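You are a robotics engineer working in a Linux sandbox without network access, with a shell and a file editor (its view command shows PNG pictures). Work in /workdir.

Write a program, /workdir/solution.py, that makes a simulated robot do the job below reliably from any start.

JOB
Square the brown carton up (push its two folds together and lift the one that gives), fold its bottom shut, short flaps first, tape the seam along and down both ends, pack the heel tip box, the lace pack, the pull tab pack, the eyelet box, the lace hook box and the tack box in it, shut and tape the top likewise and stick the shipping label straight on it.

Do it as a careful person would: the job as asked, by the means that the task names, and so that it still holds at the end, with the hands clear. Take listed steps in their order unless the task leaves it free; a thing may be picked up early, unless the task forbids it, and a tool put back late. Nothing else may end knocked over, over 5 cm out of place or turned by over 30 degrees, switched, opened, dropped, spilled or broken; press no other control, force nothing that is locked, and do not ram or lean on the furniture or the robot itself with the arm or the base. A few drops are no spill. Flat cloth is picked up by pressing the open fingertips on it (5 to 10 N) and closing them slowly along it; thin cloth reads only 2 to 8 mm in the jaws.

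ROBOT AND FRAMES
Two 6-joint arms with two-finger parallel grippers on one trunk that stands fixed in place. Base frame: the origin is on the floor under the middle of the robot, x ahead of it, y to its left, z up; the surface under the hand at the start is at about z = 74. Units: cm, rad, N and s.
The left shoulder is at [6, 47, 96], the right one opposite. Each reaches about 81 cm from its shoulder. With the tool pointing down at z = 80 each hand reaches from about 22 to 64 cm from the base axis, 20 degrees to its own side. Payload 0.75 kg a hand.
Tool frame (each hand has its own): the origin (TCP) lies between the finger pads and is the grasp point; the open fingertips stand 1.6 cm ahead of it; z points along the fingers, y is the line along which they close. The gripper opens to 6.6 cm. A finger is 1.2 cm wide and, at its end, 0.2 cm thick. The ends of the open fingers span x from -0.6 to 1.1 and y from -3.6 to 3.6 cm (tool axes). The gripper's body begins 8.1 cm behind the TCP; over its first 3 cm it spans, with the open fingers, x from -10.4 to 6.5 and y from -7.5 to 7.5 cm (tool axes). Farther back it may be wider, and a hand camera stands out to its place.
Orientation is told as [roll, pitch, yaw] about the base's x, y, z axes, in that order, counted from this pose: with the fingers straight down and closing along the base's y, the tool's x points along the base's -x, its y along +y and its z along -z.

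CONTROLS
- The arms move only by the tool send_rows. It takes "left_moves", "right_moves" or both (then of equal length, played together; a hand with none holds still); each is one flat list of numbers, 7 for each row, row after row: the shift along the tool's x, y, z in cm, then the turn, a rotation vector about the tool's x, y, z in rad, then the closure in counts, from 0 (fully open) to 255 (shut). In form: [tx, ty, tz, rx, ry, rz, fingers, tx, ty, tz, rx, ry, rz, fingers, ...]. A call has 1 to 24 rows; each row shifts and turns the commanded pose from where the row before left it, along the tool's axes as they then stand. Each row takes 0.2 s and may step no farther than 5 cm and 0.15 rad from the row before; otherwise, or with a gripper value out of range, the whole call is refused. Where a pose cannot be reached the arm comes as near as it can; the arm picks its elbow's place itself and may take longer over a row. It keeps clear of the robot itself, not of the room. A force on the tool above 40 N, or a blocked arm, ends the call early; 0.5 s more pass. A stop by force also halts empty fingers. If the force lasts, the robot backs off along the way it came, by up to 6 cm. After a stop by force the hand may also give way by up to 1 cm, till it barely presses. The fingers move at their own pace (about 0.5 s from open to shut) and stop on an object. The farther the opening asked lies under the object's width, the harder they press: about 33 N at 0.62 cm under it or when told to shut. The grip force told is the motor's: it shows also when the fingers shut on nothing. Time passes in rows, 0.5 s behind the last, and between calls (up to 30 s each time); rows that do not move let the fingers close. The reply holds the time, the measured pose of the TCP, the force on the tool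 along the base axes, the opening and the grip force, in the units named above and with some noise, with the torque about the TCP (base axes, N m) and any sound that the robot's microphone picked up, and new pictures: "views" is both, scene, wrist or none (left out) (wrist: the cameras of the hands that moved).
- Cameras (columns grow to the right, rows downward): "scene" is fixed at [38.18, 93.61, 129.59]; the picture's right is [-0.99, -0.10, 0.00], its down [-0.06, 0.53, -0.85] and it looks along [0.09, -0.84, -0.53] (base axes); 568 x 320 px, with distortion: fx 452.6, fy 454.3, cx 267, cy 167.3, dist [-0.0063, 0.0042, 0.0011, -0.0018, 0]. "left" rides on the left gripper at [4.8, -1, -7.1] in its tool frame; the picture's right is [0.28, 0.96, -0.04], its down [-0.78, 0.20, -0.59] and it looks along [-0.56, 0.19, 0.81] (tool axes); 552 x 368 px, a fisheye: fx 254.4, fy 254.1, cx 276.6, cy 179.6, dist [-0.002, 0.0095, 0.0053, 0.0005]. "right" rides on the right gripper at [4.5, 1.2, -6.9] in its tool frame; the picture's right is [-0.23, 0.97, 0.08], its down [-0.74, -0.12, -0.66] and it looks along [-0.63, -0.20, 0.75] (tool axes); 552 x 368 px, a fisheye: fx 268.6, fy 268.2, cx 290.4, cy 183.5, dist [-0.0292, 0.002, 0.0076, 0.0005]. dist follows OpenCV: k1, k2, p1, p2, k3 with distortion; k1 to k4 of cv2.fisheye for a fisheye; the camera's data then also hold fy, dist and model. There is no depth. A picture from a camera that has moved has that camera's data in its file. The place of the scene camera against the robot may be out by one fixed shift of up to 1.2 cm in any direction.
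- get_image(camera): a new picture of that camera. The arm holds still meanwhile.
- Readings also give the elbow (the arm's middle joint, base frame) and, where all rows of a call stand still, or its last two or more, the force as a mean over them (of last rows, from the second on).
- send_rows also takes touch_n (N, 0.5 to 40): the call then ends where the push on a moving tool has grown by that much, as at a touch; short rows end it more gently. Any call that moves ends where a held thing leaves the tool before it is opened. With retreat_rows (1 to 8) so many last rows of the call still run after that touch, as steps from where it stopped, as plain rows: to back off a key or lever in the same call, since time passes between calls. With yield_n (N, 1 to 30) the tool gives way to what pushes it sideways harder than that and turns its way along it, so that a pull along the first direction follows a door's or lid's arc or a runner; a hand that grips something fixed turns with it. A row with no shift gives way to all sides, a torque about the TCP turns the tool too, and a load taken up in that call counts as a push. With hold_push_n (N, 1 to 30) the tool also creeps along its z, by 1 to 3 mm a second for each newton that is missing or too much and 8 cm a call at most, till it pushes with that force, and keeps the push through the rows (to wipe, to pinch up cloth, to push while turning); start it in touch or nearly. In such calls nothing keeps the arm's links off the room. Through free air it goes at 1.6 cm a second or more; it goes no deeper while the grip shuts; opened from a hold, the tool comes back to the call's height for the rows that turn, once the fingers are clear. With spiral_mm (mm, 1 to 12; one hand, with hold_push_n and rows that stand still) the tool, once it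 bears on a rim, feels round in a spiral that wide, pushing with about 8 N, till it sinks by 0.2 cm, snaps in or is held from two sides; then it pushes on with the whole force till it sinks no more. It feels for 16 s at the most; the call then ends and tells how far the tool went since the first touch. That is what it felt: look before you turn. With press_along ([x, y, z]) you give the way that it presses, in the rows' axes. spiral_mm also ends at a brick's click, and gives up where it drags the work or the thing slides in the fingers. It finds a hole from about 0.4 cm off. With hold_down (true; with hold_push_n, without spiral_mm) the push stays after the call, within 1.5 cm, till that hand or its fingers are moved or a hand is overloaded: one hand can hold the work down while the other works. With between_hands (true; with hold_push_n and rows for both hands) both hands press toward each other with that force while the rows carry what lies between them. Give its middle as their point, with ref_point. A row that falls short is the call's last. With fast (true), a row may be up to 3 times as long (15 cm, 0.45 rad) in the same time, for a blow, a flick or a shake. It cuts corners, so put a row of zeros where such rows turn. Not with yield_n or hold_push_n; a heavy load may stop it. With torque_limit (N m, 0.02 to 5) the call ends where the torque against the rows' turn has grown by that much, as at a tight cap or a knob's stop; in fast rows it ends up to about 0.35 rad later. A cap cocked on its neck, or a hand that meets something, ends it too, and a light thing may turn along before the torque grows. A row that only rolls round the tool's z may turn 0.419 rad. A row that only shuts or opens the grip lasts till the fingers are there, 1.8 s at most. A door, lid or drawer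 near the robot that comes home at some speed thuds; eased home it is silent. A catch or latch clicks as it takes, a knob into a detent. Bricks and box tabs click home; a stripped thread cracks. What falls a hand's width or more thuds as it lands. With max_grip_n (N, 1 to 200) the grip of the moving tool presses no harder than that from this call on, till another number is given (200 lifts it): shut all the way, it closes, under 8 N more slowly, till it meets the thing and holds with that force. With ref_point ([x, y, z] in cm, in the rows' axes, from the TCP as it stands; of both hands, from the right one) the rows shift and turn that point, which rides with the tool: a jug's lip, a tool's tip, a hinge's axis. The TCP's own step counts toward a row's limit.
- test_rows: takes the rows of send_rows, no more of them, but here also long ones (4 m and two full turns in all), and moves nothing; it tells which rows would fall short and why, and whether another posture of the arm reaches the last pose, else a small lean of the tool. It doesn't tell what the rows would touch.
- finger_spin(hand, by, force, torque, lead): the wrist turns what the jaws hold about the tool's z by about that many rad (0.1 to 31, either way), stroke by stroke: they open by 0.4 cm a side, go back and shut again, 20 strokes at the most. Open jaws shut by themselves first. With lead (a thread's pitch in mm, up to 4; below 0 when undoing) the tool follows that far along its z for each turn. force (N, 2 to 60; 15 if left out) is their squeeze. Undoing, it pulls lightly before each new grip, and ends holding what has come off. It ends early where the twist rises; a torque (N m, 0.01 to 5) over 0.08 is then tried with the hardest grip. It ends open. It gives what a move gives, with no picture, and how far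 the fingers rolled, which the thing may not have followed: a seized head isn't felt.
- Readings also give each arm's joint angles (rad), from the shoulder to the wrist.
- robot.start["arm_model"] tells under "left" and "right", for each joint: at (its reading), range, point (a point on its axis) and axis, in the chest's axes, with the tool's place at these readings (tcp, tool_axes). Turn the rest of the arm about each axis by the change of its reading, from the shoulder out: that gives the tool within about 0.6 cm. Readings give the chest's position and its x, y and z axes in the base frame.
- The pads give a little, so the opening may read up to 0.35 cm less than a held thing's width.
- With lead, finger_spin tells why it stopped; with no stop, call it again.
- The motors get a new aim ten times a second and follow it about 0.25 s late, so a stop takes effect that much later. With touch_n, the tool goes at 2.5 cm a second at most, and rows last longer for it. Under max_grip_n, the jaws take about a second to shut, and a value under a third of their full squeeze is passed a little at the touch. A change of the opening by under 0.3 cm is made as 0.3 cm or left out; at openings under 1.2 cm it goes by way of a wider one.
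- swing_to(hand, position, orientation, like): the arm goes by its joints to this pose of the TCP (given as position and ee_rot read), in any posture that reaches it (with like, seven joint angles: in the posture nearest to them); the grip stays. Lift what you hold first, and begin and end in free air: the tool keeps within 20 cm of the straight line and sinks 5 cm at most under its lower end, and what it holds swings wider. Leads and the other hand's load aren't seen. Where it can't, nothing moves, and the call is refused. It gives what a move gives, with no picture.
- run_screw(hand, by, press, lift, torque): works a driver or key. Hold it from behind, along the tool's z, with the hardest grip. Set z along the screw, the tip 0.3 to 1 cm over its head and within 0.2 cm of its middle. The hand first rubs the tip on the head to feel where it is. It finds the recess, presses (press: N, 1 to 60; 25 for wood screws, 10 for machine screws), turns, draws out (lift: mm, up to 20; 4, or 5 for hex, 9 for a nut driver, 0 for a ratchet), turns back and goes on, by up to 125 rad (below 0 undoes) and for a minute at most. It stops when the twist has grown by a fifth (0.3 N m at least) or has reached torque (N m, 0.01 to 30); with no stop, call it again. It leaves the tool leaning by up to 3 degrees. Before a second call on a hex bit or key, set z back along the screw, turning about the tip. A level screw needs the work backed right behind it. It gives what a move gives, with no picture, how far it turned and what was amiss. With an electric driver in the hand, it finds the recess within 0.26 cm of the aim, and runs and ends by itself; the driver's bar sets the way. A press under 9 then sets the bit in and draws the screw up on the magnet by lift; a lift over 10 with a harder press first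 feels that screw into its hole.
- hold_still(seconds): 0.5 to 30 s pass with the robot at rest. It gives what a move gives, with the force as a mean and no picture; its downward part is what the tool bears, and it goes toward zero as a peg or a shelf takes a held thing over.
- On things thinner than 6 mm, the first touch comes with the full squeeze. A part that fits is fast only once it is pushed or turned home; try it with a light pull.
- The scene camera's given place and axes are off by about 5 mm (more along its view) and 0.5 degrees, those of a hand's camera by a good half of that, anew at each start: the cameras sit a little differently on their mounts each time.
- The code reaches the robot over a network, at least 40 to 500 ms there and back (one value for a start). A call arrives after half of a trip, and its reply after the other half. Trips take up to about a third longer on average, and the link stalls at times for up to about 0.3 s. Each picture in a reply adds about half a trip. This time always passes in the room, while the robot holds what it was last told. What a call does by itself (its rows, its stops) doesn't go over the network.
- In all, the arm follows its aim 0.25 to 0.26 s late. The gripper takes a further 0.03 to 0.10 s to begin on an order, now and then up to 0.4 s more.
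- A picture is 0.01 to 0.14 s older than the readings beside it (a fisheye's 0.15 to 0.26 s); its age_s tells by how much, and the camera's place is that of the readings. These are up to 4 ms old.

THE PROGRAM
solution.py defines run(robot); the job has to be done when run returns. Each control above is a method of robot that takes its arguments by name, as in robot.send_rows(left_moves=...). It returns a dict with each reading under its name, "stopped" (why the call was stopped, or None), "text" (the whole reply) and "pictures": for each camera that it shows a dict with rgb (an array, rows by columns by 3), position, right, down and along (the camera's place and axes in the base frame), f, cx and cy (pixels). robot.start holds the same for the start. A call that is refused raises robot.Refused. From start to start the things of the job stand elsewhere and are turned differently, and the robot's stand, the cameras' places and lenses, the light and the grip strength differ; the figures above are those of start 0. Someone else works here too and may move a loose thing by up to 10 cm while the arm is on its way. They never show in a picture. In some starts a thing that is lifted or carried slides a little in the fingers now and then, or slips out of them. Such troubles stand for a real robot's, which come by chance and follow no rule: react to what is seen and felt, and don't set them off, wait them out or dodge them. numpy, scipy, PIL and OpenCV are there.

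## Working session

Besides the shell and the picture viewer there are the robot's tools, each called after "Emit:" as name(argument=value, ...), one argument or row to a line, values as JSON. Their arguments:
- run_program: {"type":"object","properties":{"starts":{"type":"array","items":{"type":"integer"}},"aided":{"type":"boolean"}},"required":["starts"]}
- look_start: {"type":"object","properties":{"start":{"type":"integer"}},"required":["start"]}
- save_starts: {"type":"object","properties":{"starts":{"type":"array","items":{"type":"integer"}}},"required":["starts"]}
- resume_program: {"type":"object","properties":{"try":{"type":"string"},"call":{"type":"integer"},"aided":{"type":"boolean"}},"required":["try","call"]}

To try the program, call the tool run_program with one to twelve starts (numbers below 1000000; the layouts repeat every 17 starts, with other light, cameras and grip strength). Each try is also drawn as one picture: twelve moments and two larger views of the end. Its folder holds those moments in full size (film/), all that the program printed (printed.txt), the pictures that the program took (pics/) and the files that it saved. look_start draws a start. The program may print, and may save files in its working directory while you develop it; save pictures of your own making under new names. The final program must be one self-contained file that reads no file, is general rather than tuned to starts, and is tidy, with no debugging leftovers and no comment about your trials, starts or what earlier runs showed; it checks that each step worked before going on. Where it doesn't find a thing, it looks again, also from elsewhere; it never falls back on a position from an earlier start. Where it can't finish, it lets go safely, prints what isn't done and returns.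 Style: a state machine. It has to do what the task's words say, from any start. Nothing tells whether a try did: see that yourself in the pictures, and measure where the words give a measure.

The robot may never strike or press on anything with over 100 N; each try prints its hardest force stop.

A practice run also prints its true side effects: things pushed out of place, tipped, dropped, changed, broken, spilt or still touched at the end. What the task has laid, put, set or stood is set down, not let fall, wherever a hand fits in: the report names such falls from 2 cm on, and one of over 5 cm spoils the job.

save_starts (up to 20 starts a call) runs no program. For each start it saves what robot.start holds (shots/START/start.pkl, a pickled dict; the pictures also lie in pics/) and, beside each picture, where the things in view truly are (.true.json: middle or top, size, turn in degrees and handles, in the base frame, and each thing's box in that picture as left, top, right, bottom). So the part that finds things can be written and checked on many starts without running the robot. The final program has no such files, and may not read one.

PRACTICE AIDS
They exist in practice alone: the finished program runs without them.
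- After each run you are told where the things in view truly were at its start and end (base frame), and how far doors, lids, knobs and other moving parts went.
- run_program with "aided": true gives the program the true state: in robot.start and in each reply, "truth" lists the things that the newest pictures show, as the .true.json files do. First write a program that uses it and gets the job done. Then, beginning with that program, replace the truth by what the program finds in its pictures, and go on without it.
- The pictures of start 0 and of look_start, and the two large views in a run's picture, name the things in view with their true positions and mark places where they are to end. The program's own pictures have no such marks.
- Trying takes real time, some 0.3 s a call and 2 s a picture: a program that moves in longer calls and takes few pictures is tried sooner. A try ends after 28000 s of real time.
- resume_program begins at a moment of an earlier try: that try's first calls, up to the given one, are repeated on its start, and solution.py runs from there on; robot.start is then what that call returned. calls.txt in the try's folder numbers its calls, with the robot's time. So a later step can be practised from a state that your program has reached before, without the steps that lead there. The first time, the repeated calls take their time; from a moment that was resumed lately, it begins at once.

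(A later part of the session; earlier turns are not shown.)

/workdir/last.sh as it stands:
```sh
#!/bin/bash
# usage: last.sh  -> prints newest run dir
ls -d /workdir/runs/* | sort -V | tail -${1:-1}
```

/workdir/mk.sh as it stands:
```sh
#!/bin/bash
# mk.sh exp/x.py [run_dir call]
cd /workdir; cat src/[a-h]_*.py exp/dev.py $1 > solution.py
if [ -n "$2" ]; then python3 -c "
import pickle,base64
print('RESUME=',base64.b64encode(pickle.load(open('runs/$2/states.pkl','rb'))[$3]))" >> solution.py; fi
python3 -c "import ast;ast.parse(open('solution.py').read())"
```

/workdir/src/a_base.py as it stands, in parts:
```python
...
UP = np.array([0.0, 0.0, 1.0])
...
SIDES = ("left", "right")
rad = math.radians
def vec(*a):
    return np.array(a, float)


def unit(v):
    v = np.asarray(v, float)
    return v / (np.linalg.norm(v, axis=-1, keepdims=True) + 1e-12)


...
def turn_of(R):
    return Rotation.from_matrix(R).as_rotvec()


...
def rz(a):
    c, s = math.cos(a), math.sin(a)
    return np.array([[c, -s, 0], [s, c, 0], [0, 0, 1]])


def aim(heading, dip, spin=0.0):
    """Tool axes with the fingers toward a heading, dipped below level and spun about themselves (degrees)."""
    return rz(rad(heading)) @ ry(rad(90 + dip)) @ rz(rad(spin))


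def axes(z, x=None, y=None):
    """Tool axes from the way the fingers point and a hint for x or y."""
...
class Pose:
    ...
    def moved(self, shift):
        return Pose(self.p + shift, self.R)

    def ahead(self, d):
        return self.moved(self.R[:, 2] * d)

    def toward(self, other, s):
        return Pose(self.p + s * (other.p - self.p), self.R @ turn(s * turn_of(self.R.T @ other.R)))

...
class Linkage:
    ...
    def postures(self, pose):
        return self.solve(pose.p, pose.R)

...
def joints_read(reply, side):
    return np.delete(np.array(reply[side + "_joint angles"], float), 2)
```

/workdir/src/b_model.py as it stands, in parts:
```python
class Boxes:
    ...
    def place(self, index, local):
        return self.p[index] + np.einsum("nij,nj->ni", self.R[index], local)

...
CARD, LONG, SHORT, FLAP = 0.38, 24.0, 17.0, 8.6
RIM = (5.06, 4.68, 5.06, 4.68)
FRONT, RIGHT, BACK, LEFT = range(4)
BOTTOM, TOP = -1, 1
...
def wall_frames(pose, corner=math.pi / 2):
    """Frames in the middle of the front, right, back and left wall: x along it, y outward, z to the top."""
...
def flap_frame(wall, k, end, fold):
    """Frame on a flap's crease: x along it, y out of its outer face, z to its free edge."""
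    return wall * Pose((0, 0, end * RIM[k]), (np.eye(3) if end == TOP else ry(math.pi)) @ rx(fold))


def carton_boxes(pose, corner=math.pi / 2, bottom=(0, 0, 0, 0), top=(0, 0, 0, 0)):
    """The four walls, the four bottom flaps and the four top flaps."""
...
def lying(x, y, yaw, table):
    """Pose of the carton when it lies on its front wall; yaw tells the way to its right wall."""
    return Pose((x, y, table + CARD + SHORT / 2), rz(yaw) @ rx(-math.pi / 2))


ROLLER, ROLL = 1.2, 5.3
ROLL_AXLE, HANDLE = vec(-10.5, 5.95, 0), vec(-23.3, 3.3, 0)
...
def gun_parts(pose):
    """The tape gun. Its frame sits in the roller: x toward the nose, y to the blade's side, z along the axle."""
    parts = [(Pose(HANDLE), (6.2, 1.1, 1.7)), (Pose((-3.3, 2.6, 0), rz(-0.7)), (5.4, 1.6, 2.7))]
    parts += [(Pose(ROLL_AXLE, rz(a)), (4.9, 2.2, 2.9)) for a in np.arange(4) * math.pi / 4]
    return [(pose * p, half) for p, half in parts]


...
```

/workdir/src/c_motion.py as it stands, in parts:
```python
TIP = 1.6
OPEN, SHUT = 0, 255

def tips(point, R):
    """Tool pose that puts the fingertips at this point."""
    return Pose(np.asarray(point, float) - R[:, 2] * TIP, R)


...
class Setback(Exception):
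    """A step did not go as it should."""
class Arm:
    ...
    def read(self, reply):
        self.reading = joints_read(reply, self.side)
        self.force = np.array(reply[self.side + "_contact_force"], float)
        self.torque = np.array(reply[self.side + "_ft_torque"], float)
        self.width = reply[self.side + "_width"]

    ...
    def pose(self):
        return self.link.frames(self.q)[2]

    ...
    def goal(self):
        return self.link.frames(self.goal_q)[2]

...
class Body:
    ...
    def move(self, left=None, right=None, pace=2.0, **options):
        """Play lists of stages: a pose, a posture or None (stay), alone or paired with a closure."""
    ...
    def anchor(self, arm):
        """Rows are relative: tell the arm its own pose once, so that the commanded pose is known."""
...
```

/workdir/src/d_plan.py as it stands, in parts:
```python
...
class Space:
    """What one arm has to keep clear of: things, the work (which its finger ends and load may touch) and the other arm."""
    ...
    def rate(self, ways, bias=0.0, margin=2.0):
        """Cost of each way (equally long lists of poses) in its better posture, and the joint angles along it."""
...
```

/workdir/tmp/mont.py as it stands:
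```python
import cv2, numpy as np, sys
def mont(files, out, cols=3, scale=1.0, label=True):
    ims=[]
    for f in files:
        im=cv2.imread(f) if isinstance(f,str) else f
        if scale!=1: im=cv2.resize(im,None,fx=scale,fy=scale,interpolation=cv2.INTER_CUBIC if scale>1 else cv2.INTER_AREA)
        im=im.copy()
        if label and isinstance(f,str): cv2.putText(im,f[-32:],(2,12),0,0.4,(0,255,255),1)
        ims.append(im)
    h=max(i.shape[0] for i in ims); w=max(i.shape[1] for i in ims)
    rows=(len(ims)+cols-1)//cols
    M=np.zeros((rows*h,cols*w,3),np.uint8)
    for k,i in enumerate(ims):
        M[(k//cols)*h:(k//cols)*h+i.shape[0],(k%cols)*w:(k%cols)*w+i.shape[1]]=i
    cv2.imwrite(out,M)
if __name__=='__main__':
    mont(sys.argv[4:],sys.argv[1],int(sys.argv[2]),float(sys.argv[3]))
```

```bash
cd /workdir && python3 - <<'EOF'
s=open('src/b_model.py').read()
s=s.replace('''ROLLER, ROLL = 1.2, 5.3''','''class Carton:
    """Where the carton is and how its creases stand."""

    def __init__(self, pose, corner, folds=np.zeros(8)):
        self.pose, self.corner, self.folds = pose, corner, np.array(folds, float)

    def flaps(self, end):
        return self.folds[:4] if end == BOTTOM else self.folds[4:]

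    def boxes(self):
        return carton_boxes(self.pose, self.corner, self.flaps(BOTTOM), self.flaps(TOP))

    def middle(self):
        return self.pose(SHORT / 2 * math.cos(self.corner), SHORT / 2 * (1 - math.sin(self.corner)), 0)

    def crease(self, k, end, fold=0.0):
        return flap_frame(wall_frames(self.pose, self.corner)[k], k, end, fold)

    def upper_end(self):
        return TOP if self.pose.R[2, 2] > 0 else BOTTOM

    def lid(self):
        """Frame on the outer face of the upper end when shut: x along the seam toward the robot, y to the right arm."""
        along = self.pose.R[:, 0] * np.sign(self.pose.R[:, 0] @ (-1, 0.4, 0))
        return Pose(self.middle() + UP * (RIM[FRONT] + CARD / 2), axes(UP, x=along))

    def facing(self, x, y):
        """The wall that faces this way in the lid's frame."""
        return int(np.argmax([wall.R[:, 1] @ self.lid().R @ (x, y, 0) for wall in wall_frames(self.pose, self.corner)]))


ROLLER, ROLL = 1.2, 5.3''')
open('src/b_model.py','w').write(s)
s=open('src/c_motion.py').read()
s=s.replace('''def tips(point, R):
    """Tool pose that puts the fingertips at this point."""
    return Pose(np.asarray(point, float) - R[:, 2] * TIP, R)''','''def tips(point, R, x=0.0, y=0.0):
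    """Tool pose that puts the fingertips, or a spot beside them, at this point."""
    return Pose(np.asarray(point, float) - R @ (x, y, TIP), R)''')
open('src/c_motion.py','w').write(s)
EOF
cat > src/f_work.py <<'EOF'


class Worker(Body):
    """The arms in the room: what stands where, and free moves round it."""

    def __init__(self, robot):
        super().__init__(robot)
        self.table = None
        self.carton = None
        self.things = {}

    def other(self, arm):
        return self.right if arm is self.left else self.left

    def space(self, arm, touch=(), without=(), width=None, other="now"):
        """The room for one arm; the parts of the carton go by their numbers."""
        groups = dict(self.things, table=[(Pose((60, 0, self.table - 10)), (60, 90, 10))])
        groups.update({k: [part] for k, part in enumerate(self.carton.boxes().parts if self.carton else ())})
        named = lambda name, names: name in names or (isinstance(name, int) and "carton" in names)
        parts = lambda touched: [part for name, group in groups.items() for part in group
                                 if not named(name, without) and named(name, touch) == touched]
        mate = self.other(arm)
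        balls = None if other is None else mate.balls(mate.goal_q if isinstance(other, str) else other)
        return Space(arm, parts(False), parts(True), balls, width)

    def go(self, arm, way, **options):
        return self.move(**{arm.side: way}, **options)

    def travel(self, arm, q, grip=None, pace=4.0, **room):
        """Bring an arm to a posture through free air, and set its fingers on the way."""
        grip = arm.grip if grip is None else grip
        for _ in range(3):
            width = max(arm.width, 6.6 * (1 - grip / 255))
            route = self.space(arm, width=width, **room).route(arm.goal_q, q)
            if self.go(arm, [(stage, grip) for point in route for stage in (point, None)], pace=pace):
                if np.abs(arm.q - q).max() < 0.12:
                    return
                self.anchor(arm)
        raise Setback("the %s arm does not get through" % arm.side)

    def park(self, arm):
        self.travel(arm, arm.link.postures(Pose(arm.link.shoulder * (1, 0.9, 1) + (30, 0, 6), aim(0, 90)))[0])
EOF
cat > src/g_steps.py <<'EOF'


class Job(Worker):
    def square(self, over=143):
        flat = self.carton.pose
        site = Pose((*flat(SHORT / 2, SHORT / 2, 0)[:2], self.table), axes(UP, x=flat.R[:, 0]))
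        half = (LONG + SHORT) / 2

        def hands(corner, foot, squeeze=0.0, lift=0.0, outward=0.0):
            """Poses of both hands on the folds for an opening angle and a place of the right fold."""
            radius = LONG + outward - np.interp(corner, (30, 80), (0, 0.3))
            fold = vec(foot - SHORT - radius * math.cos(rad(corner)), 0, CARD + radius * math.sin(rad(corner)))
            left = site.R @ aim(0, np.interp(corner, (20, 90, 140), (67, 35, 40)))
            right = site.R @ aim(180, np.interp(corner, (50, 80), (67, 42)))
            return (tips(site(fold + (squeeze / 2, 0, lift)), left, np.interp(corner, (20, 70), (-0.6, 0))),
                    tips(site(foot - squeeze / 2, 0, np.interp(corner, (50, 80), (CARD, 0.9)) + lift), right, -0.6))

        def opening(end):
            return [hands(a, np.interp(a, (15, 50, 84), (half, 10, end)), np.interp(a, (15, 40), (2.0, 0)), np.interp(a, (15, 40), (0.8, 0)))
                    for a in (15, 25, 37, 50, 62, 74, 84)]

        def overfolding(end):
            return [hands(a, end)[0] for a in np.linspace(90, over, 6)]

        above, down = hands(0, half, -2.0, 7), hands(0, half, -2.0, -0.25)
        ends, plans = (9, 6, 3, 0), []
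        for i, arm in enumerate((self.left, self.right)):
            ways = [[above[i], down[i]] + [pair[i] for pair in opening(end)] + (overfolding(end) if i == 0 else []) for end in ends]
            plans.append(self.space(arm, ["table"], ["carton"], 6.6, None).rate(ways))
        best = int(np.argmin(plans[0][0] + plans[1][0]))
        end = ends[best]
        print("square", end, plans[0][0], plans[1][0])
        self.travel(self.right, plans[1][1][best][0], OPEN)
        self.travel(self.left, plans[0][1][best][0], OPEN)
        self.move(*down, pace=1.2)
        self.move(*hands(0, half, 1.6, -0.2), pace=0.5)
        self.note("pinched")
        self.move(*map(list, zip(hands(1, half, 2.6, 0.8), hands(5, half, 3.4, 0.8), hands(10, half, 3.4, 0.8))), pace=0.5)
        self.note("lifted")
        self.move(*map(list, zip(*opening(end))), pace=1.2)
        self.note("open")
        self.go(self.right, self.right.goal.ahead(-8).moved(site.R @ (6, 0, 4)))
        self.park(self.right)
        self.go(self.left, overfolding(end), pace=1.2)
        self.note("over")
        self.go(self.left, [hands(a, end, outward=np.interp(a, (60, 85, 105), (6, 1.5, 0.3)))[0] for a in (130, 118, 105, 95, 85, 72, 60)], pace=1.2)
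        self.note("released")
EOF
cat > exp/dev.py <<'EOF'


np.set_printoptions(suppress=True, precision=2, linewidth=200)
import time, pickle, builtins, base64, zlib, sys
def print(*a):
    with open('out.txt','a') as f: builtins.print(*a,file=f)
CAL={(41.6,9.6):dict(left=([1.68,0.71,-0.68,-4.68,-1.78,-2.26],[-0.1,0.3,0.39],[-0.4,0.04,-0.03]),right=([0.77,0.48,-0.67,-2.18,-1.28,0.2],[0.06,-0.01,0.16],[0.01,-0.22,0.]),shift=(0.74,0.02,0.1))}
def enc(o):
    if isinstance(o,dict): return {k:enc(v) for k,v in o.items()}
    if type(o) in (list,tuple): return type(o)(enc(v) for v in o)
    if type(o).__name__ in globals() and hasattr(o,'__dict__'): return {'@':type(o).__name__,'d':enc(o.__dict__)}
    return o
def dec(o):
    if isinstance(o,dict):
        if '@' in o:
            x=object.__new__(globals()[o['@']]); x.__dict__.update(dec(o['d'])); return x
        return {k:dec(v) for k,v in o.items()}
    if type(o) in (list,tuple): return type(o)(dec(v) for v in o)
    return o
class Spy:
    def __init__(s,robot): s._r=robot; s.n=0; s.Refused=robot.Refused; s.start=dict(robot.start); s.hook=None; s.before=None
    def __getattr__(s,name):
        def call(**k):
            if s.before: s.before()
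            s.n+=1
            r=getattr(s._r,name)(**k)
            if s.hook: s.hook(name,r)
            return r
        return call
class Dev(Job):
    def __init__(s, robot):
        spy=Spy(robot); s.T={}; s._fresh={}; s._states={}; s._pics=[]; s._calls=[]; s.v={}; s.shift=np.zeros(3)
        res=globals().get('RESUME')
        if res:
            st=dec(pickle.loads(zlib.decompress(base64.b64decode(res)))); spy.start={**st['reply'],**spy.start}
            spy.start.setdefault('arm_model',{k:{'point':[0,[6,y,0]]} for k,y in zip(SIDES,(47,-47))})
        Job.__init__(s,spy); spy.hook=s.hook; spy.before=s.snap
        if res:
            spy.n=st.pop('n'); st.pop('reply'); arms=st.pop('arms'); s.__dict__.update(st)
            for k in SIDES: s.arms[k].__dict__.update(arms[k].__dict__)
        else: s.hook('start',spy.start)
    def known(s):
        c=CAL[tuple(s.T['brown carton']['centre'][:2])]
        for k,a in s.arms.items():
            o,ms,mt=c[k]; a.offsets=np.radians(o); a.mount_shift=vec(*ms); a.mount_turn=np.radians(mt); s.anchor(a)
        s.shift=vec(*c['shift']); s.table=s.T['brown carton']['foot_top_z'][0]+s.shift[2]
        t=s.T['brown carton']; s.carton=Carton(lying(*(t['centre']+s.shift)[:2],rad(t['yaw']),s.table),rad(2))
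        s.believe()
    def snap(s):
        st={k:v for k,v in s.__dict__.items() if k[0]!='_' and k not in('robot','left','right','reply','views')}
        st.update(n=s.robot.n,reply={k:v for k,v in s.reply.items() if k not in('pictures','truth')})
        s._states[s.robot.n]=zlib.compress(pickle.dumps(enc(st)))
    def hook(s,name,r):
        if r.get('truth') and r.get('pictures'):
            for t in r['truth']: s.T[t['name']]=t; s._fresh[t['name']]=t
        for c,p in (r.get('pictures') or {}).items():
            s._pics.append(dict(n=s.robot.n,cam=c,data=p,truth=r.get('truth'),arms=enc(s.arms),carton=enc(s.carton),table=s.table,things=enc(s.things),tag=sys._getframe(3).f_code.co_name))
        if name!='get_image':
            if name!='start': s._fresh={}
            s._calls.append((name,r.get('stopped'),r.get('t'),{k:(a.told.p,a.told.R,joints_read(r,k),r[k+'_contact_force'],r[k+'_ft_torque'],a.drift,a.goal_q-a.offsets) for k,a in s.arms.items() if k+'_contact_force' in r}))
            for l in r.get('text','').split('\n'):
                if l and not l.startswith(('t:','left_','right_','chest','truth','pictures','taken')) and 'joints allow' not in l and 'stops so far' not in l: print('   TXT',s.robot.n,l[:220])
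    def show(s,tag,sides=SIDES):
        for k in sides:
            a=s.arms[k]; m=a.pose; g=a.goal
            print(f"#{s.robot.n} {tag} {k[0]} tip{m(0,0,TIP).round(1)} e{m.p-g.p} er{np.degrees(turn_of(m.R@g.R.T)).round(1)} F{a.force.round()} w{a.width}")
    def pic(s,*cams):
        for c in cams: s.robot.get_image(camera=c)
    def true_carton(s):
        return true_carton(s._fresh,s.T,s.shift,s.carton)
    def believe(s):
        c=s.true_carton()
        if c: s.carton=c
        for n,t in s.T.items():
            if 'carton' in n or 'size' not in t or 'centre' not in t: continue
            P=Pose(t['centre']+s.shift,rz(rad(t['yaw'])))
            if 'gun' in n:
                if not len(s.right.load): s.gun=P*Pose((14.13,-5.05,0)); s.things['gun']=gun_parts(s.gun)
            else: s.things[n]=[(P,np.array(t['size'])/2)]
    def note(s,tag,cams=('scene',),sides=SIDES):
        s.show(tag,sides); s.pic(*cams); c=s.true_carton()
        if c: print('    TRUE',describe(c))
    def save(s):
        s.snap()
        pickle.dump(s._pics,open('pics.pkl','wb')); pickle.dump(s._calls,open('calls.pkl','wb')); pickle.dump(s._states,open('states.pkl','wb'))
WALLS=('front','right','back','left')
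PARTS=['brown carton']+['brown carton %s wall'%w for w in WALLS[1:]]+['brown carton %s %s flap'%(w,e) for e in('bottom','top') for w in WALLS]
def describe(c):
    return f"mid{c.middle().round(1)} x{c.pose.R[:,0]} z{c.pose.R[:,2]} corner {math.degrees(c.corner):.1f} flaps{np.degrees(c.folds).round().astype(int)}"
def true_carton(F,T,shift,prior=None):
    corner=prior.corner if prior else rad(2)
    for k in (1,2,3):
        if PARTS[k] in F: corner=rad(F[PARTS[k]]['now'] if k!=2 else 180-F[PARTS[k]]['now'])
    c=Carton(Pose(),corner,[rad(T[n]['now']) if n in T else 0 for n in PARTS[4:]]); B=c.boxes(); a=[];b=[]
    for k,n in enumerate(PARTS):
        if n in F:
            a.append(B.p[k]); b.append(F[n]['centre']+shift)
            if k>=4: a.append(c.crease(k%4,BOTTOM if k<8 else TOP).p); b.append(F[n]['pivot']+shift)
    if len(a)<3: return None
    a=np.array(a); b=np.array(b)
    if np.linalg.svd(a-a.mean(0))[1][1]<2: return None
    R=Rotation.align_vectors(b-b.mean(0),a-a.mean(0))[0].as_matrix(); c.pose=Pose(b.mean(0)-R@a.mean(0),R)
    return c
def eye(target,heading,dip,dist,spin=0):
    R=aim(heading,dip,spin); v=R@unit(vec(-0.3,0,0.95)); cam=vec(*target)-v*dist
    return Pose(cam-R@vec(4.6,0,-7),R)
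def run(robot):
    d=Dev(robot)
    try: main(d)
    except Exception:
        import traceback; print(traceback.format_exc()[-900:])
    d.save()
EOF
cat > exp/s1.py <<'EOF'
def main(d):
    d.known()
    d.travel(d.right,d.right.link.postures(eye((50,-35,77),20,70,30))[0]); d.pic('right'); d.believe()
    d.square()
EOF
./mk.sh exp/s1.py; cat > v.sh <<'EOF'
#!/bin/bash
# v.sh [pattern] [n] [cols] [scale]: log + montage of the last n pictures of the newest run
cd /workdir; R=$(./last.sh); cut -c1-260 $R/out.txt; echo $R
python3 tmp/mont.py tmp/m.png ${3:-3} ${4:-0.8} $(ls $R/pics/*${1}.png | tail -${2:-6})
EOF
chmod +x v.sh
```

```text
(no output)
```

Emit:
run_program(
  starts=[0],
  aided=true,
)

```text
start 0: the program ran to its end; ended at 44 s after 20 calls; force stops 0; side effects: none; picture: runs/020_start0/film.png
truly, at the start (base frame, cm): brown carton middle [41.6, 9.6, 74.2], turned -88.0 degrees; heel tip box middle [66.9, 41.7, 76.5], turned 143.0 degrees; brown carton inside top [37.1, 9.5, 82.9], turned -88.0 degrees; lace pack middle [59.4, 33.4, 75.9], turned 64.0 degrees; pull tab pack middle [72.6, 34.2, 75.8], turned 44.0 degrees; eyelet box middle [52.0, 36.4, 76.2], turned 74.0 degrees; lace hook box middle [63.9, 26.4, 76.2], turned 145.0 degrees; tack box middle [59.4, 44.3, 76.1], turned 78.0 degrees; shipping label middle [62.0, -42.8, 81.6], turned -89.0 degrees; brown carton back bottom flap middle [32.7, -7.7, 75.2], turned to 0.0 degrees (shut 90.0, open 0.0); brown carton front bottom flap middle [32.2, 9.3, 74.2], turned to 0.0 degrees (shut 90.0, open 0.0); brown carton left bottom flap middle [32.5, 12.8, 74.9], turned to 0.0 degrees (shut 90.0, open 0.0); brown carton back wall middle [42.1, -7.4, 75.2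], turned to 178.0 degrees (shut 90.0, open 0.0); brown carton left wall middle [41.5, 13.1, 74.9], turned to 2.0 degrees (shut 90.0, open 0.0); brown carton back top flap middle [51.5, -7.1, 75.2], turned to 0.0 degrees (shut 90.0, open 0.0); brown carton front top flap middle [51.0, 9.9, 74.2], turned to 0.0 degrees (shut 90.0, open 0.0)
truly, at the end (base frame, cm): brown carton middle [41.1, 19.8, 74.5], turned -88.0 degrees; heel tip box middle [66.9, 41.7, 76.5], turned 143.0 degrees; brown carton inside top [36.6, 19.5, 83.1], turned -88.0 degrees; lace pack middle [59.4, 33.4, 75.9], turned 64.0 degrees; pull tab pack middle [72.6, 34.2, 75.8], turned 44.0 degrees; eyelet box middle [52.0, 36.4, 76.2], turned 74.0 degrees; lace hook box middle [63.9, 26.4, 76.2], turned 145.0 degrees; tack box middle [59.4, 44.3, 76.1], turned 78.0 degrees; shipping label middle [62.0, -42.8, 81.6], turned -89.0 degrees; brown carton left wall middle [41.0, 23.9, 78.0], turned to 21.0 degrees (shut 90.0, open 0.0); brown carton left top flap middle [50.0, 24.1, 78.0], turned to -0.2 degrees (shut 90.0, open 0.0); brown carton left bottom flap middle [32.0, 23.6, 78.0], turned to -0.2 degrees (shut 90.0, open 0.0); red tape gun middle [39.4, -33.4, 76.9], turned -7.0 degrees; brown carton front top flap middle [50.5, 20.1, 74.5], turned to 1.2 degrees (shut 90.0, open 0.0); brown carton front bottom flap middle [31.7, 19.6, 74.5], turned to 1.1 degrees (shut 90.0, open 0.0); brown carton back wall middle [41.5, 3.8, 80.6], turned to 159.0 degrees (shut 90.0, open 0.0)
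truly, parts that move: brown carton back bottom flap turns from 90 (shut) to 0 (open) degrees: 0 at the start, 0 to 0 on the way, 0 at the end; brown carton front bottom flap turns from 90 (shut) to 0 (open) degrees: 0 at the start, 0 to 1.1 on the way, 1.1 at the end; brown carton left bottom flap turns from 90 (shut) to 0 (open) degrees: 0 at the start, -0.2 to 0 on the way, -0.2 at the end; brown carton back wall turns from 90 (shut) to 0 (open) degrees: 178 at the start, 93.1 to 178 on the way, 159 at the end; brown carton left wall turns from 90 (shut) to 0 (open) degrees: 2 at the start, 2 to 86.9 on the way, 21 at the end; brown carton back top flap turns from 90 (shut) to 0 (open) degrees: 0 at the start, 0 to 0 on the way, 0 at the end; brown carton front top flap turns from 90 (shut) to 0 (open) degrees: 0 at the start, 0 to 1.2 on the way, 1.2 at the end; brown carton right bottom flap turns from 90 (shut) to 0 (open) degrees: -0 at the start, -0 to 0.2 on the way, 0.2 at the end
```

```bash
cd /workdir && ./v.sh scene 6
```

```text
square 3 [1.01 0.14 0.12 0.12] [8.47 8.47 8.47 8.47]
#8 pinched l tip[42.3 21.8 74.3] e[0.36 0.42 0.3 ] er[ 0.1 -0.2 -0.1] F[-13.  12.   9.] w6.6
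#8 pinched r tip[ 43.7 -19.6  74.4] e[ 0.46 -0.49  0.34] er[-0.2 -0.6 -0. ] F[-15. -14.  11.] w6.6
    TRUE mid[42.6  1.1 74.9] x[ 0.03 -1.   -0.  ] z[ 1.    0.03 -0.  ] corner 2.0 flaps[0 0 0 0 0 0 0 0]
#10 lifted l tip[42.2 21.7 78.5] e[ 0.24  1.53 -0.68] er[ 1.3  0.3 -0. ] F[ -1.  14. -10.] w6.6
#10 lifted r tip[ 43.6 -19.7  74.4] e[ 0.46 -1.41 -0.58] er[-1.3 -0.   0.2] F[ -9. -18.  -1.] w6.6
    TRUE mid[42.7  1.  77.1] x[ 0.03 -0.99 -0.1 ] z[ 1.    0.03 -0.01] corner 2.0 flaps[0 0 0 0 0 0 0 0]
#12 open l tip[42.3 17.6 98.4] e[0.18 0.06 0.3 ] er[-0.2 -0.2  0.2] F[-12.   6.   3.] w6.6
#12 open r tip[42.9 -2.5 74.7] e[ 0.16 -0.18  0.15] er[-0.1 -0.4 -0.1] F[ -9. -11.   6.] w6.6
    TRUE mid[42.2  7.5 86.8] x[ 0.   -0.09 -1.  ] z[ 1.    0.04 -0.  ] corner 86.9 flaps[0 0 0 0 0 0 0 0]
#16 over l tip[42.8 -3.7 89.2] e[0.02 0.11 0.42] er[-0.4 -0.1  0.1] F[-13.  12.   3.] w6.6
#16 over r tip[ 35.9 -42.4 100.4] e[-0.11 -0.1   0.  ] er[-0.1  0.1 -0.1] F[11.  2.  2.] w6.6
    TRUE mid[42.  11.8 77.6] x[ 0.03 -1.   -0.02] z[1.   0.03 0.  ] corner 21.0 flaps[0 0 0 0 0 0 0 0]
#19 released l tip[ 41.7  30.1 100.1] e[-0.04  0.01 -0.14] er[-0.3  0.2  0. ] F[16. -2. -0.] w6.6
#19 released r tip[ 35.9 -42.4 100.4] e[-0.11 -0.1   0.  ] er[-0.1  0.1 -0.1] F[11.  3.  2.] w6.6
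    TRUE mid[42.  11.8 77.6] x[ 0.03 -1.   -0.02] z[ 1.    0.03 -0.  ] corner 21.0 flaps[1 0 0 0 1 0 0 0]
/workdir/runs/020_start0
```

```bash
cd /workdir && ls runs/020_start0/film; cat runs/020_start0/calls.txt | tr '\n' ';'; python3 tmp/mont.py tmp/m.png 3 0.7 $(ls runs/020_start0/film/*.png | sed -n '5,10p')
```

```text
00_0s.png
01_8s.png
02_13s.png
03_15s.png
04_18s.png
05_23s.png
06_30s.png
07_36s.png
08_36s.png
09_44s.png
10_44s.png
11_44s.png
1 0.8 s swing_to;2 1.6 s swing_to;3 4.6 s send_rows;4 4.7 s get_image;5 7.7 s send_rows;6 11.3 s send_rows;7 13.4 s send_rows;8 14.8 s send_rows;9 14.9 s get_image;10 18.1 s send_rows;11 18.2 s get_image;12 23.5 s send_rows;13 23.6 s get_image;14 25.8 s send_rows;15 30.4 s send_rows;16 35.6 s send_rows;17 35.7 s get_image;18 40.0 s send_rows;19 43.9 s send_rows;20 44.0 s get_image;
```

View /workdir/tmp/m.png

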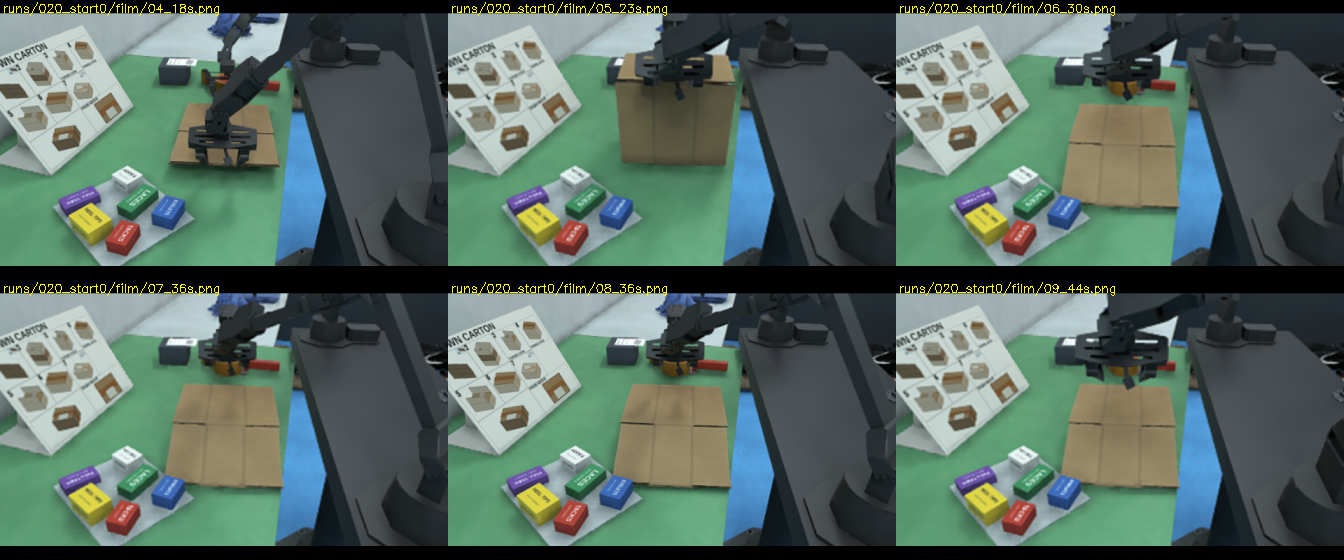

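```bash
cd /workdir && cat > src/g_steps.py <<'EOF'


STANDING = RIM[FRONT] + FLAP


def wall_hold(pose, spin, squeeze=0.6, lean=0.0, along=0.0, corner=90.0):
    """Poses of the left and right hand with the open fingertips on the carton's long walls.

    The pose has x along these walls and y to the left hand; lean tilts the fingers toward its -z."""
    hands = []
    for side, way in zip((1, -1), spin):
        point = vec(along + side * SHORT / 2 * math.cos(rad(corner)), side * (SHORT / 2 * math.sin(rad(corner)) + CARD - squeeze), 0)
        point[1] += side * 0.6 * abs(math.sin(rad(lean)))
        hands.append(pose * tips(point, axes(vec(0, -side * math.cos(rad(lean)), -math.sin(rad(lean))), y=vec(side * way, 0, 0))))
    return tuple(hands)


class Job(Worker):
    def both(self, pairs, **options):
        return self.move(*map(list, zip(*pairs)), **options)

    def square(self):
        flat = self.carton.pose
        site = Pose((*flat(SHORT / 2, SHORT / 2, 0)[:2], self.table), axes(UP, x=flat.R[:, 0]))
        half = (LONG + SHORT) / 2

        def hands(corner, foot, squeeze=0.0, lift=0.0):
            """Poses of both hands on the folds for an opening angle and a place of the right fold."""
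            fold = vec(foot - SHORT - LONG * math.cos(rad(corner)), 0, CARD + (LONG - 0.4) * math.sin(rad(corner)))
            left = site.R @ aim(0, np.interp(corner, (20, 85), (67, 30)))
            right = site.R @ aim(180, np.interp(corner, (50, 80), (67, 40)))
            return (tips(site(fold + (squeeze / 2, 0, lift)), left, np.interp(corner, (20, 70), (-0.6, 0))),
                    tips(site(foot - squeeze / 2, 0, np.interp(corner, (50, 80), (CARD, 1.5)) + lift), right, -0.6))

        def opening(end):
            return [hands(a, np.interp(a, (15, 50, 84), (half, 10, end)), np.interp(a, (15, 40), (2.0, 0)), np.interp(a, (15, 40), (0.8, 0)))
                    for a in (15, 25, 37, 50, 62, 74, 84)]

        def squared(end):
            return site * Pose((end - SHORT / 2, 0, LONG / 2 + CARD), axes(vec(0, -1, 0), x=UP))

        above, down = hands(0, half, -2.0, 7), hands(0, half, -2.0, -0.25)
        ends, plans = (9, 6, 3), []
        for i, arm in enumerate((self.left, self.right)):
            ways = [[above[i], down[i]] + [pair[i] for pair in opening(end)] for end in ends]
            plans.append(self.space(arm, ["table"], ["carton"], 6.6, None).rate(ways))
        best = int(np.argmin(plans[0][0] + plans[1][0]))
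        end = ends[best]
        print("square", end, plans[0][0], plans[1][0])
        self.travel(self.right, plans[1][1][best][0], OPEN)
        self.travel(self.left, plans[0][1][best][0], OPEN)
        self.move(*down, pace=1.2)
        self.move(*hands(0, half, 1.6, -0.2), pace=0.5)
        self.both([hands(1, half, 2.6, 0.8), hands(5, half, 3.4, 0.8), hands(10, half, 3.4, 0.8)], pace=0.5)
        self.both(opening(end), pace=1.2)
        return squared(end)

    def stand(self, lying, place, spin=(1, 1)):
        walls = lambda a, b, **k: (wall_hold(lying, spin, along=a, **k)[0], wall_hold(lying, spin, along=b, **k)[1])
        level = [tips(lying(h, s * (SHORT / 2 + CARD + 0.3), 0), axes(-s * lying.R[:, 1], x=-UP)) for s, h in ((1, 8), (-1, -2))]
        self.both([level, walls(6, 0, squeeze=-0.4), walls(2, 2, squeeze=-0.4)], pace=1.5)
        self.note("walls")
        self.both([walls(2, 2)], pace=0.5)
        self.note("held")
        high = lambda pose: Pose((*pose.p[:2], self.table + 20.5), pose.R)
        way = [lying.moved(UP * 3)] + [high(lying.toward(place, s)) for s in np.linspace(0.1, 0.9, 7)] + [place.moved(UP * 3)]
        self.both([wall_hold(pose, spin, along=2) for pose in way], pace=1.5)
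        self.note("turned")
        self.both([wall_hold(place, spin, along=2)], pace=0.6)
        self.note("down")
        self.both([wall_hold(place, spin, along=2, squeeze=0.3, corner=a) for a in (100, 112, 124, 134, 143)], pace=0.8)
        self.note("over")
        self.both([wall_hold(place, spin, along=2, squeeze=s, corner=a) for a, s in ((130, 0.2), (115, 0.1), (100, 0), (90, -0.3), (90, -5))], pace=0.8)
        self.note("free")
EOF
cat > exp/s1.py <<'EOF'
def main(d):
    flat=d.carton.pose
    site = Pose((*flat(SHORT / 2, SHORT / 2, 0)[:2], d.table), axes(UP, x=flat.R[:, 0]))
    L=site * Pose((3 - SHORT / 2, 0, LONG / 2 + CARD), axes(vec(0, -1, 0), x=UP))
    d.stand(L,Pose((45,3,d.table+STANDING),rz(rad(-18))))
EOF
./mk.sh exp/s1.py 020_start0 13
```

```text
(no output)
```

Emit:
resume_program(
  try="020_start0",
  call=13,
  aided=true,
)

```text
start 0: the program ran to its end; ended at 46 s after 18 calls; force stops 1, the hardest at 40 N; side effects: none; picture: runs/021_start0/film.png
truly, at the start (base frame, cm): brown carton middle [41.6, 9.6, 74.2], turned -88.0 degrees; heel tip box middle [66.9, 41.7, 76.5], turned 143.0 degrees; brown carton inside top [37.1, 9.5, 82.9], turned -88.0 degrees; lace pack middle [59.4, 33.4, 75.9], turned 64.0 degrees; pull tab pack middle [72.6, 34.2, 75.8], turned 44.0 degrees; eyelet box middle [52.0, 36.4, 76.2], turned 74.0 degrees; lace hook box middle [63.9, 26.4, 76.2], turned 145.0 degrees; tack box middle [59.4, 44.3, 76.1], turned 78.0 degrees; shipping label middle [62.0, -42.8, 81.6], turned -89.0 degrees; brown carton back bottom flap middle [32.7, -7.7, 75.2], turned to 0.0 degrees (shut 90.0, open 0.0); brown carton front bottom flap middle [32.2, 9.3, 74.2], turned to 0.0 degrees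 (shut 90.0, open 0.0); brown carton left bottom flap middle [32.5, 12.8, 74.9], turned to 0.0 degrees (shut 90.0, open 0.0); brown carton back wall middle [42.1, -7.4, 75.2], turned to 178.0 degrees (shut 90.0, open 0.0); brown carton left wall middle [41.5, 13.1, 74.9], turned to 2.0 degrees (shut 90.0, open 0.0); brown carton back top flap middle [51.5, -7.1, 75.2], turned to 0.0 degrees (shut 90.0, open 0.0); brown carton front top flap middle [51.0, 9.9, 74.2], turned to 0.0 degrees (shut 90.0, open 0.0)
truly, at the end (base frame, cm): brown carton middle [31.3, 17.6, 74.2], turned -85.0 degrees; heel tip box middle [66.9, 41.7, 76.5], turned 143.0 degrees; brown carton inside top [26.8, 17.3, 82.9], turned -85.0 degrees; lace pack middle [59.4, 33.4, 75.9], turned 64.0 degrees; pull tab pack middle [72.6, 34.2, 75.8], turned 44.0 degrees; eyelet box middle [52.0, 36.4, 76.2], turned 74.0 degrees; lace hook box middle [63.9, 26.4, 76.2], turned 145.0 degrees; tack box middle [59.4, 44.3, 76.1], turned 78.0 degrees; shipping label middle [62.0, -42.8, 81.6], turned -89.0 degrees; brown carton front top flap middle [40.6, 18.4, 74.2], turned to 0.4 degrees (shut 90.0, open 0.0); brown carton left top flap middle [39.9, 21.9, 75.4], turned to 0.1 degrees (shut 90.0, open 0.0); brown carton back top flap middle [42.0, 1.5, 76.2], turned to -0.7 degrees (shut 90.0, open 0.0); brown carton back wall middle [32.7, 0.8, 76.2], turned to 174.8 degrees (shut 90.0, open 0.0); red tape gun middle [39.4, -33.4, 76.9], turned -7.0 degrees; brown carton left wall middle [31.0, 21.2, 75.4], turned to 5.2 degrees (shut 90.0, open 0.0); brown carton back bottom flap middle [23.3, 0.0, 76.2], turned to -1.0 degrees (shut 90.0, open 0.0)
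truly, parts that move: brown carton back bottom flap turns from 90 (shut) to 0 (open) degrees: 0 at the start, -1 to 0 on the way, -1 at the end; brown carton front bottom flap turns from 90 (shut) to 0 (open) degrees: 0 at the start, -3.4 to 0 on the way, -3.4 at the end; brown carton left bottom flap turns from 90 (shut) to 0 (open) degrees: 0 at the start, 0 to 0 on the way, 0 at the end; brown carton back wall turns from 90 (shut) to 0 (open) degrees: 178 at the start, 93.1 to 178 on the way, 174.8 at the end; brown carton left wall turns from 90 (shut) to 0 (open) degrees: 2 at the start, 2 to 86.9 on the way, 5.2 at the end; brown carton back top flap turns from 90 (shut) to 0 (open) degrees: 0 at the start, -0.7 to 2.6 on the way, -0.7 at the end; brown carton front top flap turns from 90 (shut) to 0 (open) degrees: 0 at the start, 0 to 1.3 on the way, 0.4 at the end; brown carton left top flap turns from 90 (shut) to 0 (open) degrees: 0 at the start, -0.1 to 0.1 on the way, 0.1 at the end
```

```bash
cd /workdir && ./v.sh scene 6
```

```text
   TXT 14 stopped in row 4 (right hand): the force on the tool passed its limit at 40 N (the readings are from after the stop); the commanded pose is now the measured one
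#16 walls l tip[42.1 17.4 96.5] e[-0.02 -0.01  0.03] er[ 0.3 -0.1 -0.1] F[-1. -1. -2.] w6.6
#16 walls r tip[43.  -0.  74.7] e[0. 0. 0.] er[0. 0. 0.] F[ 5.  4. -3.] w6.6
    TRUE mid[42.5  8.8 90.7] x[-0.   -0.06 -1.  ] z[ 1.    0.03 -0.  ] corner 62.3 flaps[0 0 0 0 0 0 0 0]
   TXT 18 right hand out of reach, approached as far as the arm can: row 10 (row 10: joint 6 at its end (1 is at the shoulder); short by 0.3 cm and 0.052 rad)
#20 held l tip[42.4 16.6 93.5] e[-0.03  0.01 -0.03] er[-0.   0.1  0.1] F[-1.  1. -1.] w6.6
#20 held r tip[43.1 -0.7 79. ] e[-0.02  0.01  0.03] er[ 0.1 -0.1  0.1] F[-0.  0. -1.] w6.6
    TRUE mid[35.5  9.4 94.2] x[ 0.41 -0.17 -0.9 ] z[0.91 0.   0.41] corner 50.4 flaps[0 2 0 0 0 0 0 0]
   TXT 22 right hand out of reach, approached as far as the arm can: row 1 (row 1: joint 6 at its end (1 is at the shoulder); short by 1.3 cm and 0.105 rad)
#24 turned l tip[42.3 16.4 93.3] e[-0.03  0.   -0.02] er[ 0.1 -0.  -0.1] F[ 1. -0. -3.] w6.6
#24 turned r tip[43.  -0.7 79. ] e[0. 0. 0.] er[0. 0. 0.] F[ 3.  2. -3.] w6.6
    TRUE mid[35.5  9.2 94.3] x[ 0.41 -0.16 -0.9 ] z[0.91 0.   0.41] corner 50.1 flaps[0 2 0 0 0 0 0 0]
#26 down l tip[49.5 10.2 88.1] e[ 0.02 -0.02  0.38] er[-0.2 -0.7  0.2] F[-17.   6.   8.] w6.6
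#26 down r tip[44.4 -5.6 87.6] e[ 0.06 -0.14 -0.18] er[ 0.   0.3 -0.2] F[  9.   6. -10.] w6.6
    TRUE mid[37.8 12.  87.3] x[ 0.34 -0.92 -0.22] z[0.71 0.1  0.7 ] corner 25.4 flaps[0 2 0 0 1 0 0 0]
#28 over l tip[43.1 10.3 87.6] e[ 1.05  0.92 -0.21] er[-0.   0.2  1.8] F[ 22.  -1. -13.] w6.51
#28 over r tip[51.7 -4.8 88.6] e[-0.03 -0.13  0.78] er[ 0.9 -0.2 -0. ] F[-12.  -8.   9.] w6.6
    TRUE mid[36.1  8.6 85.4] x[ 0.37 -0.91 -0.19] z[0.8  0.21 0.56] corner 2.0 flaps[-3  2  0  0  0 -2  3  0]
#30 free l tip[51.2 15.6 88.1] e[-0.03  0.    0.34] er[-0.3 -0.3  0.1] F[-19.   3.   6.] w6.6
#30 free r tip[ 42.4 -10.7  87.7] e[-0.21  0.12 -0.06] er[ 0.2 -0.   0.2] F[  8.   6. -10.] w6.6
    TRUE mid[32.7  9.2 75.3] x[ 0.08 -1.    0.  ] z[ 1.    0.08 -0.  ] corner 5.2 flaps[-3  2 -1  0  0 -2 -1  0]
/workdir/runs/021_start0
```

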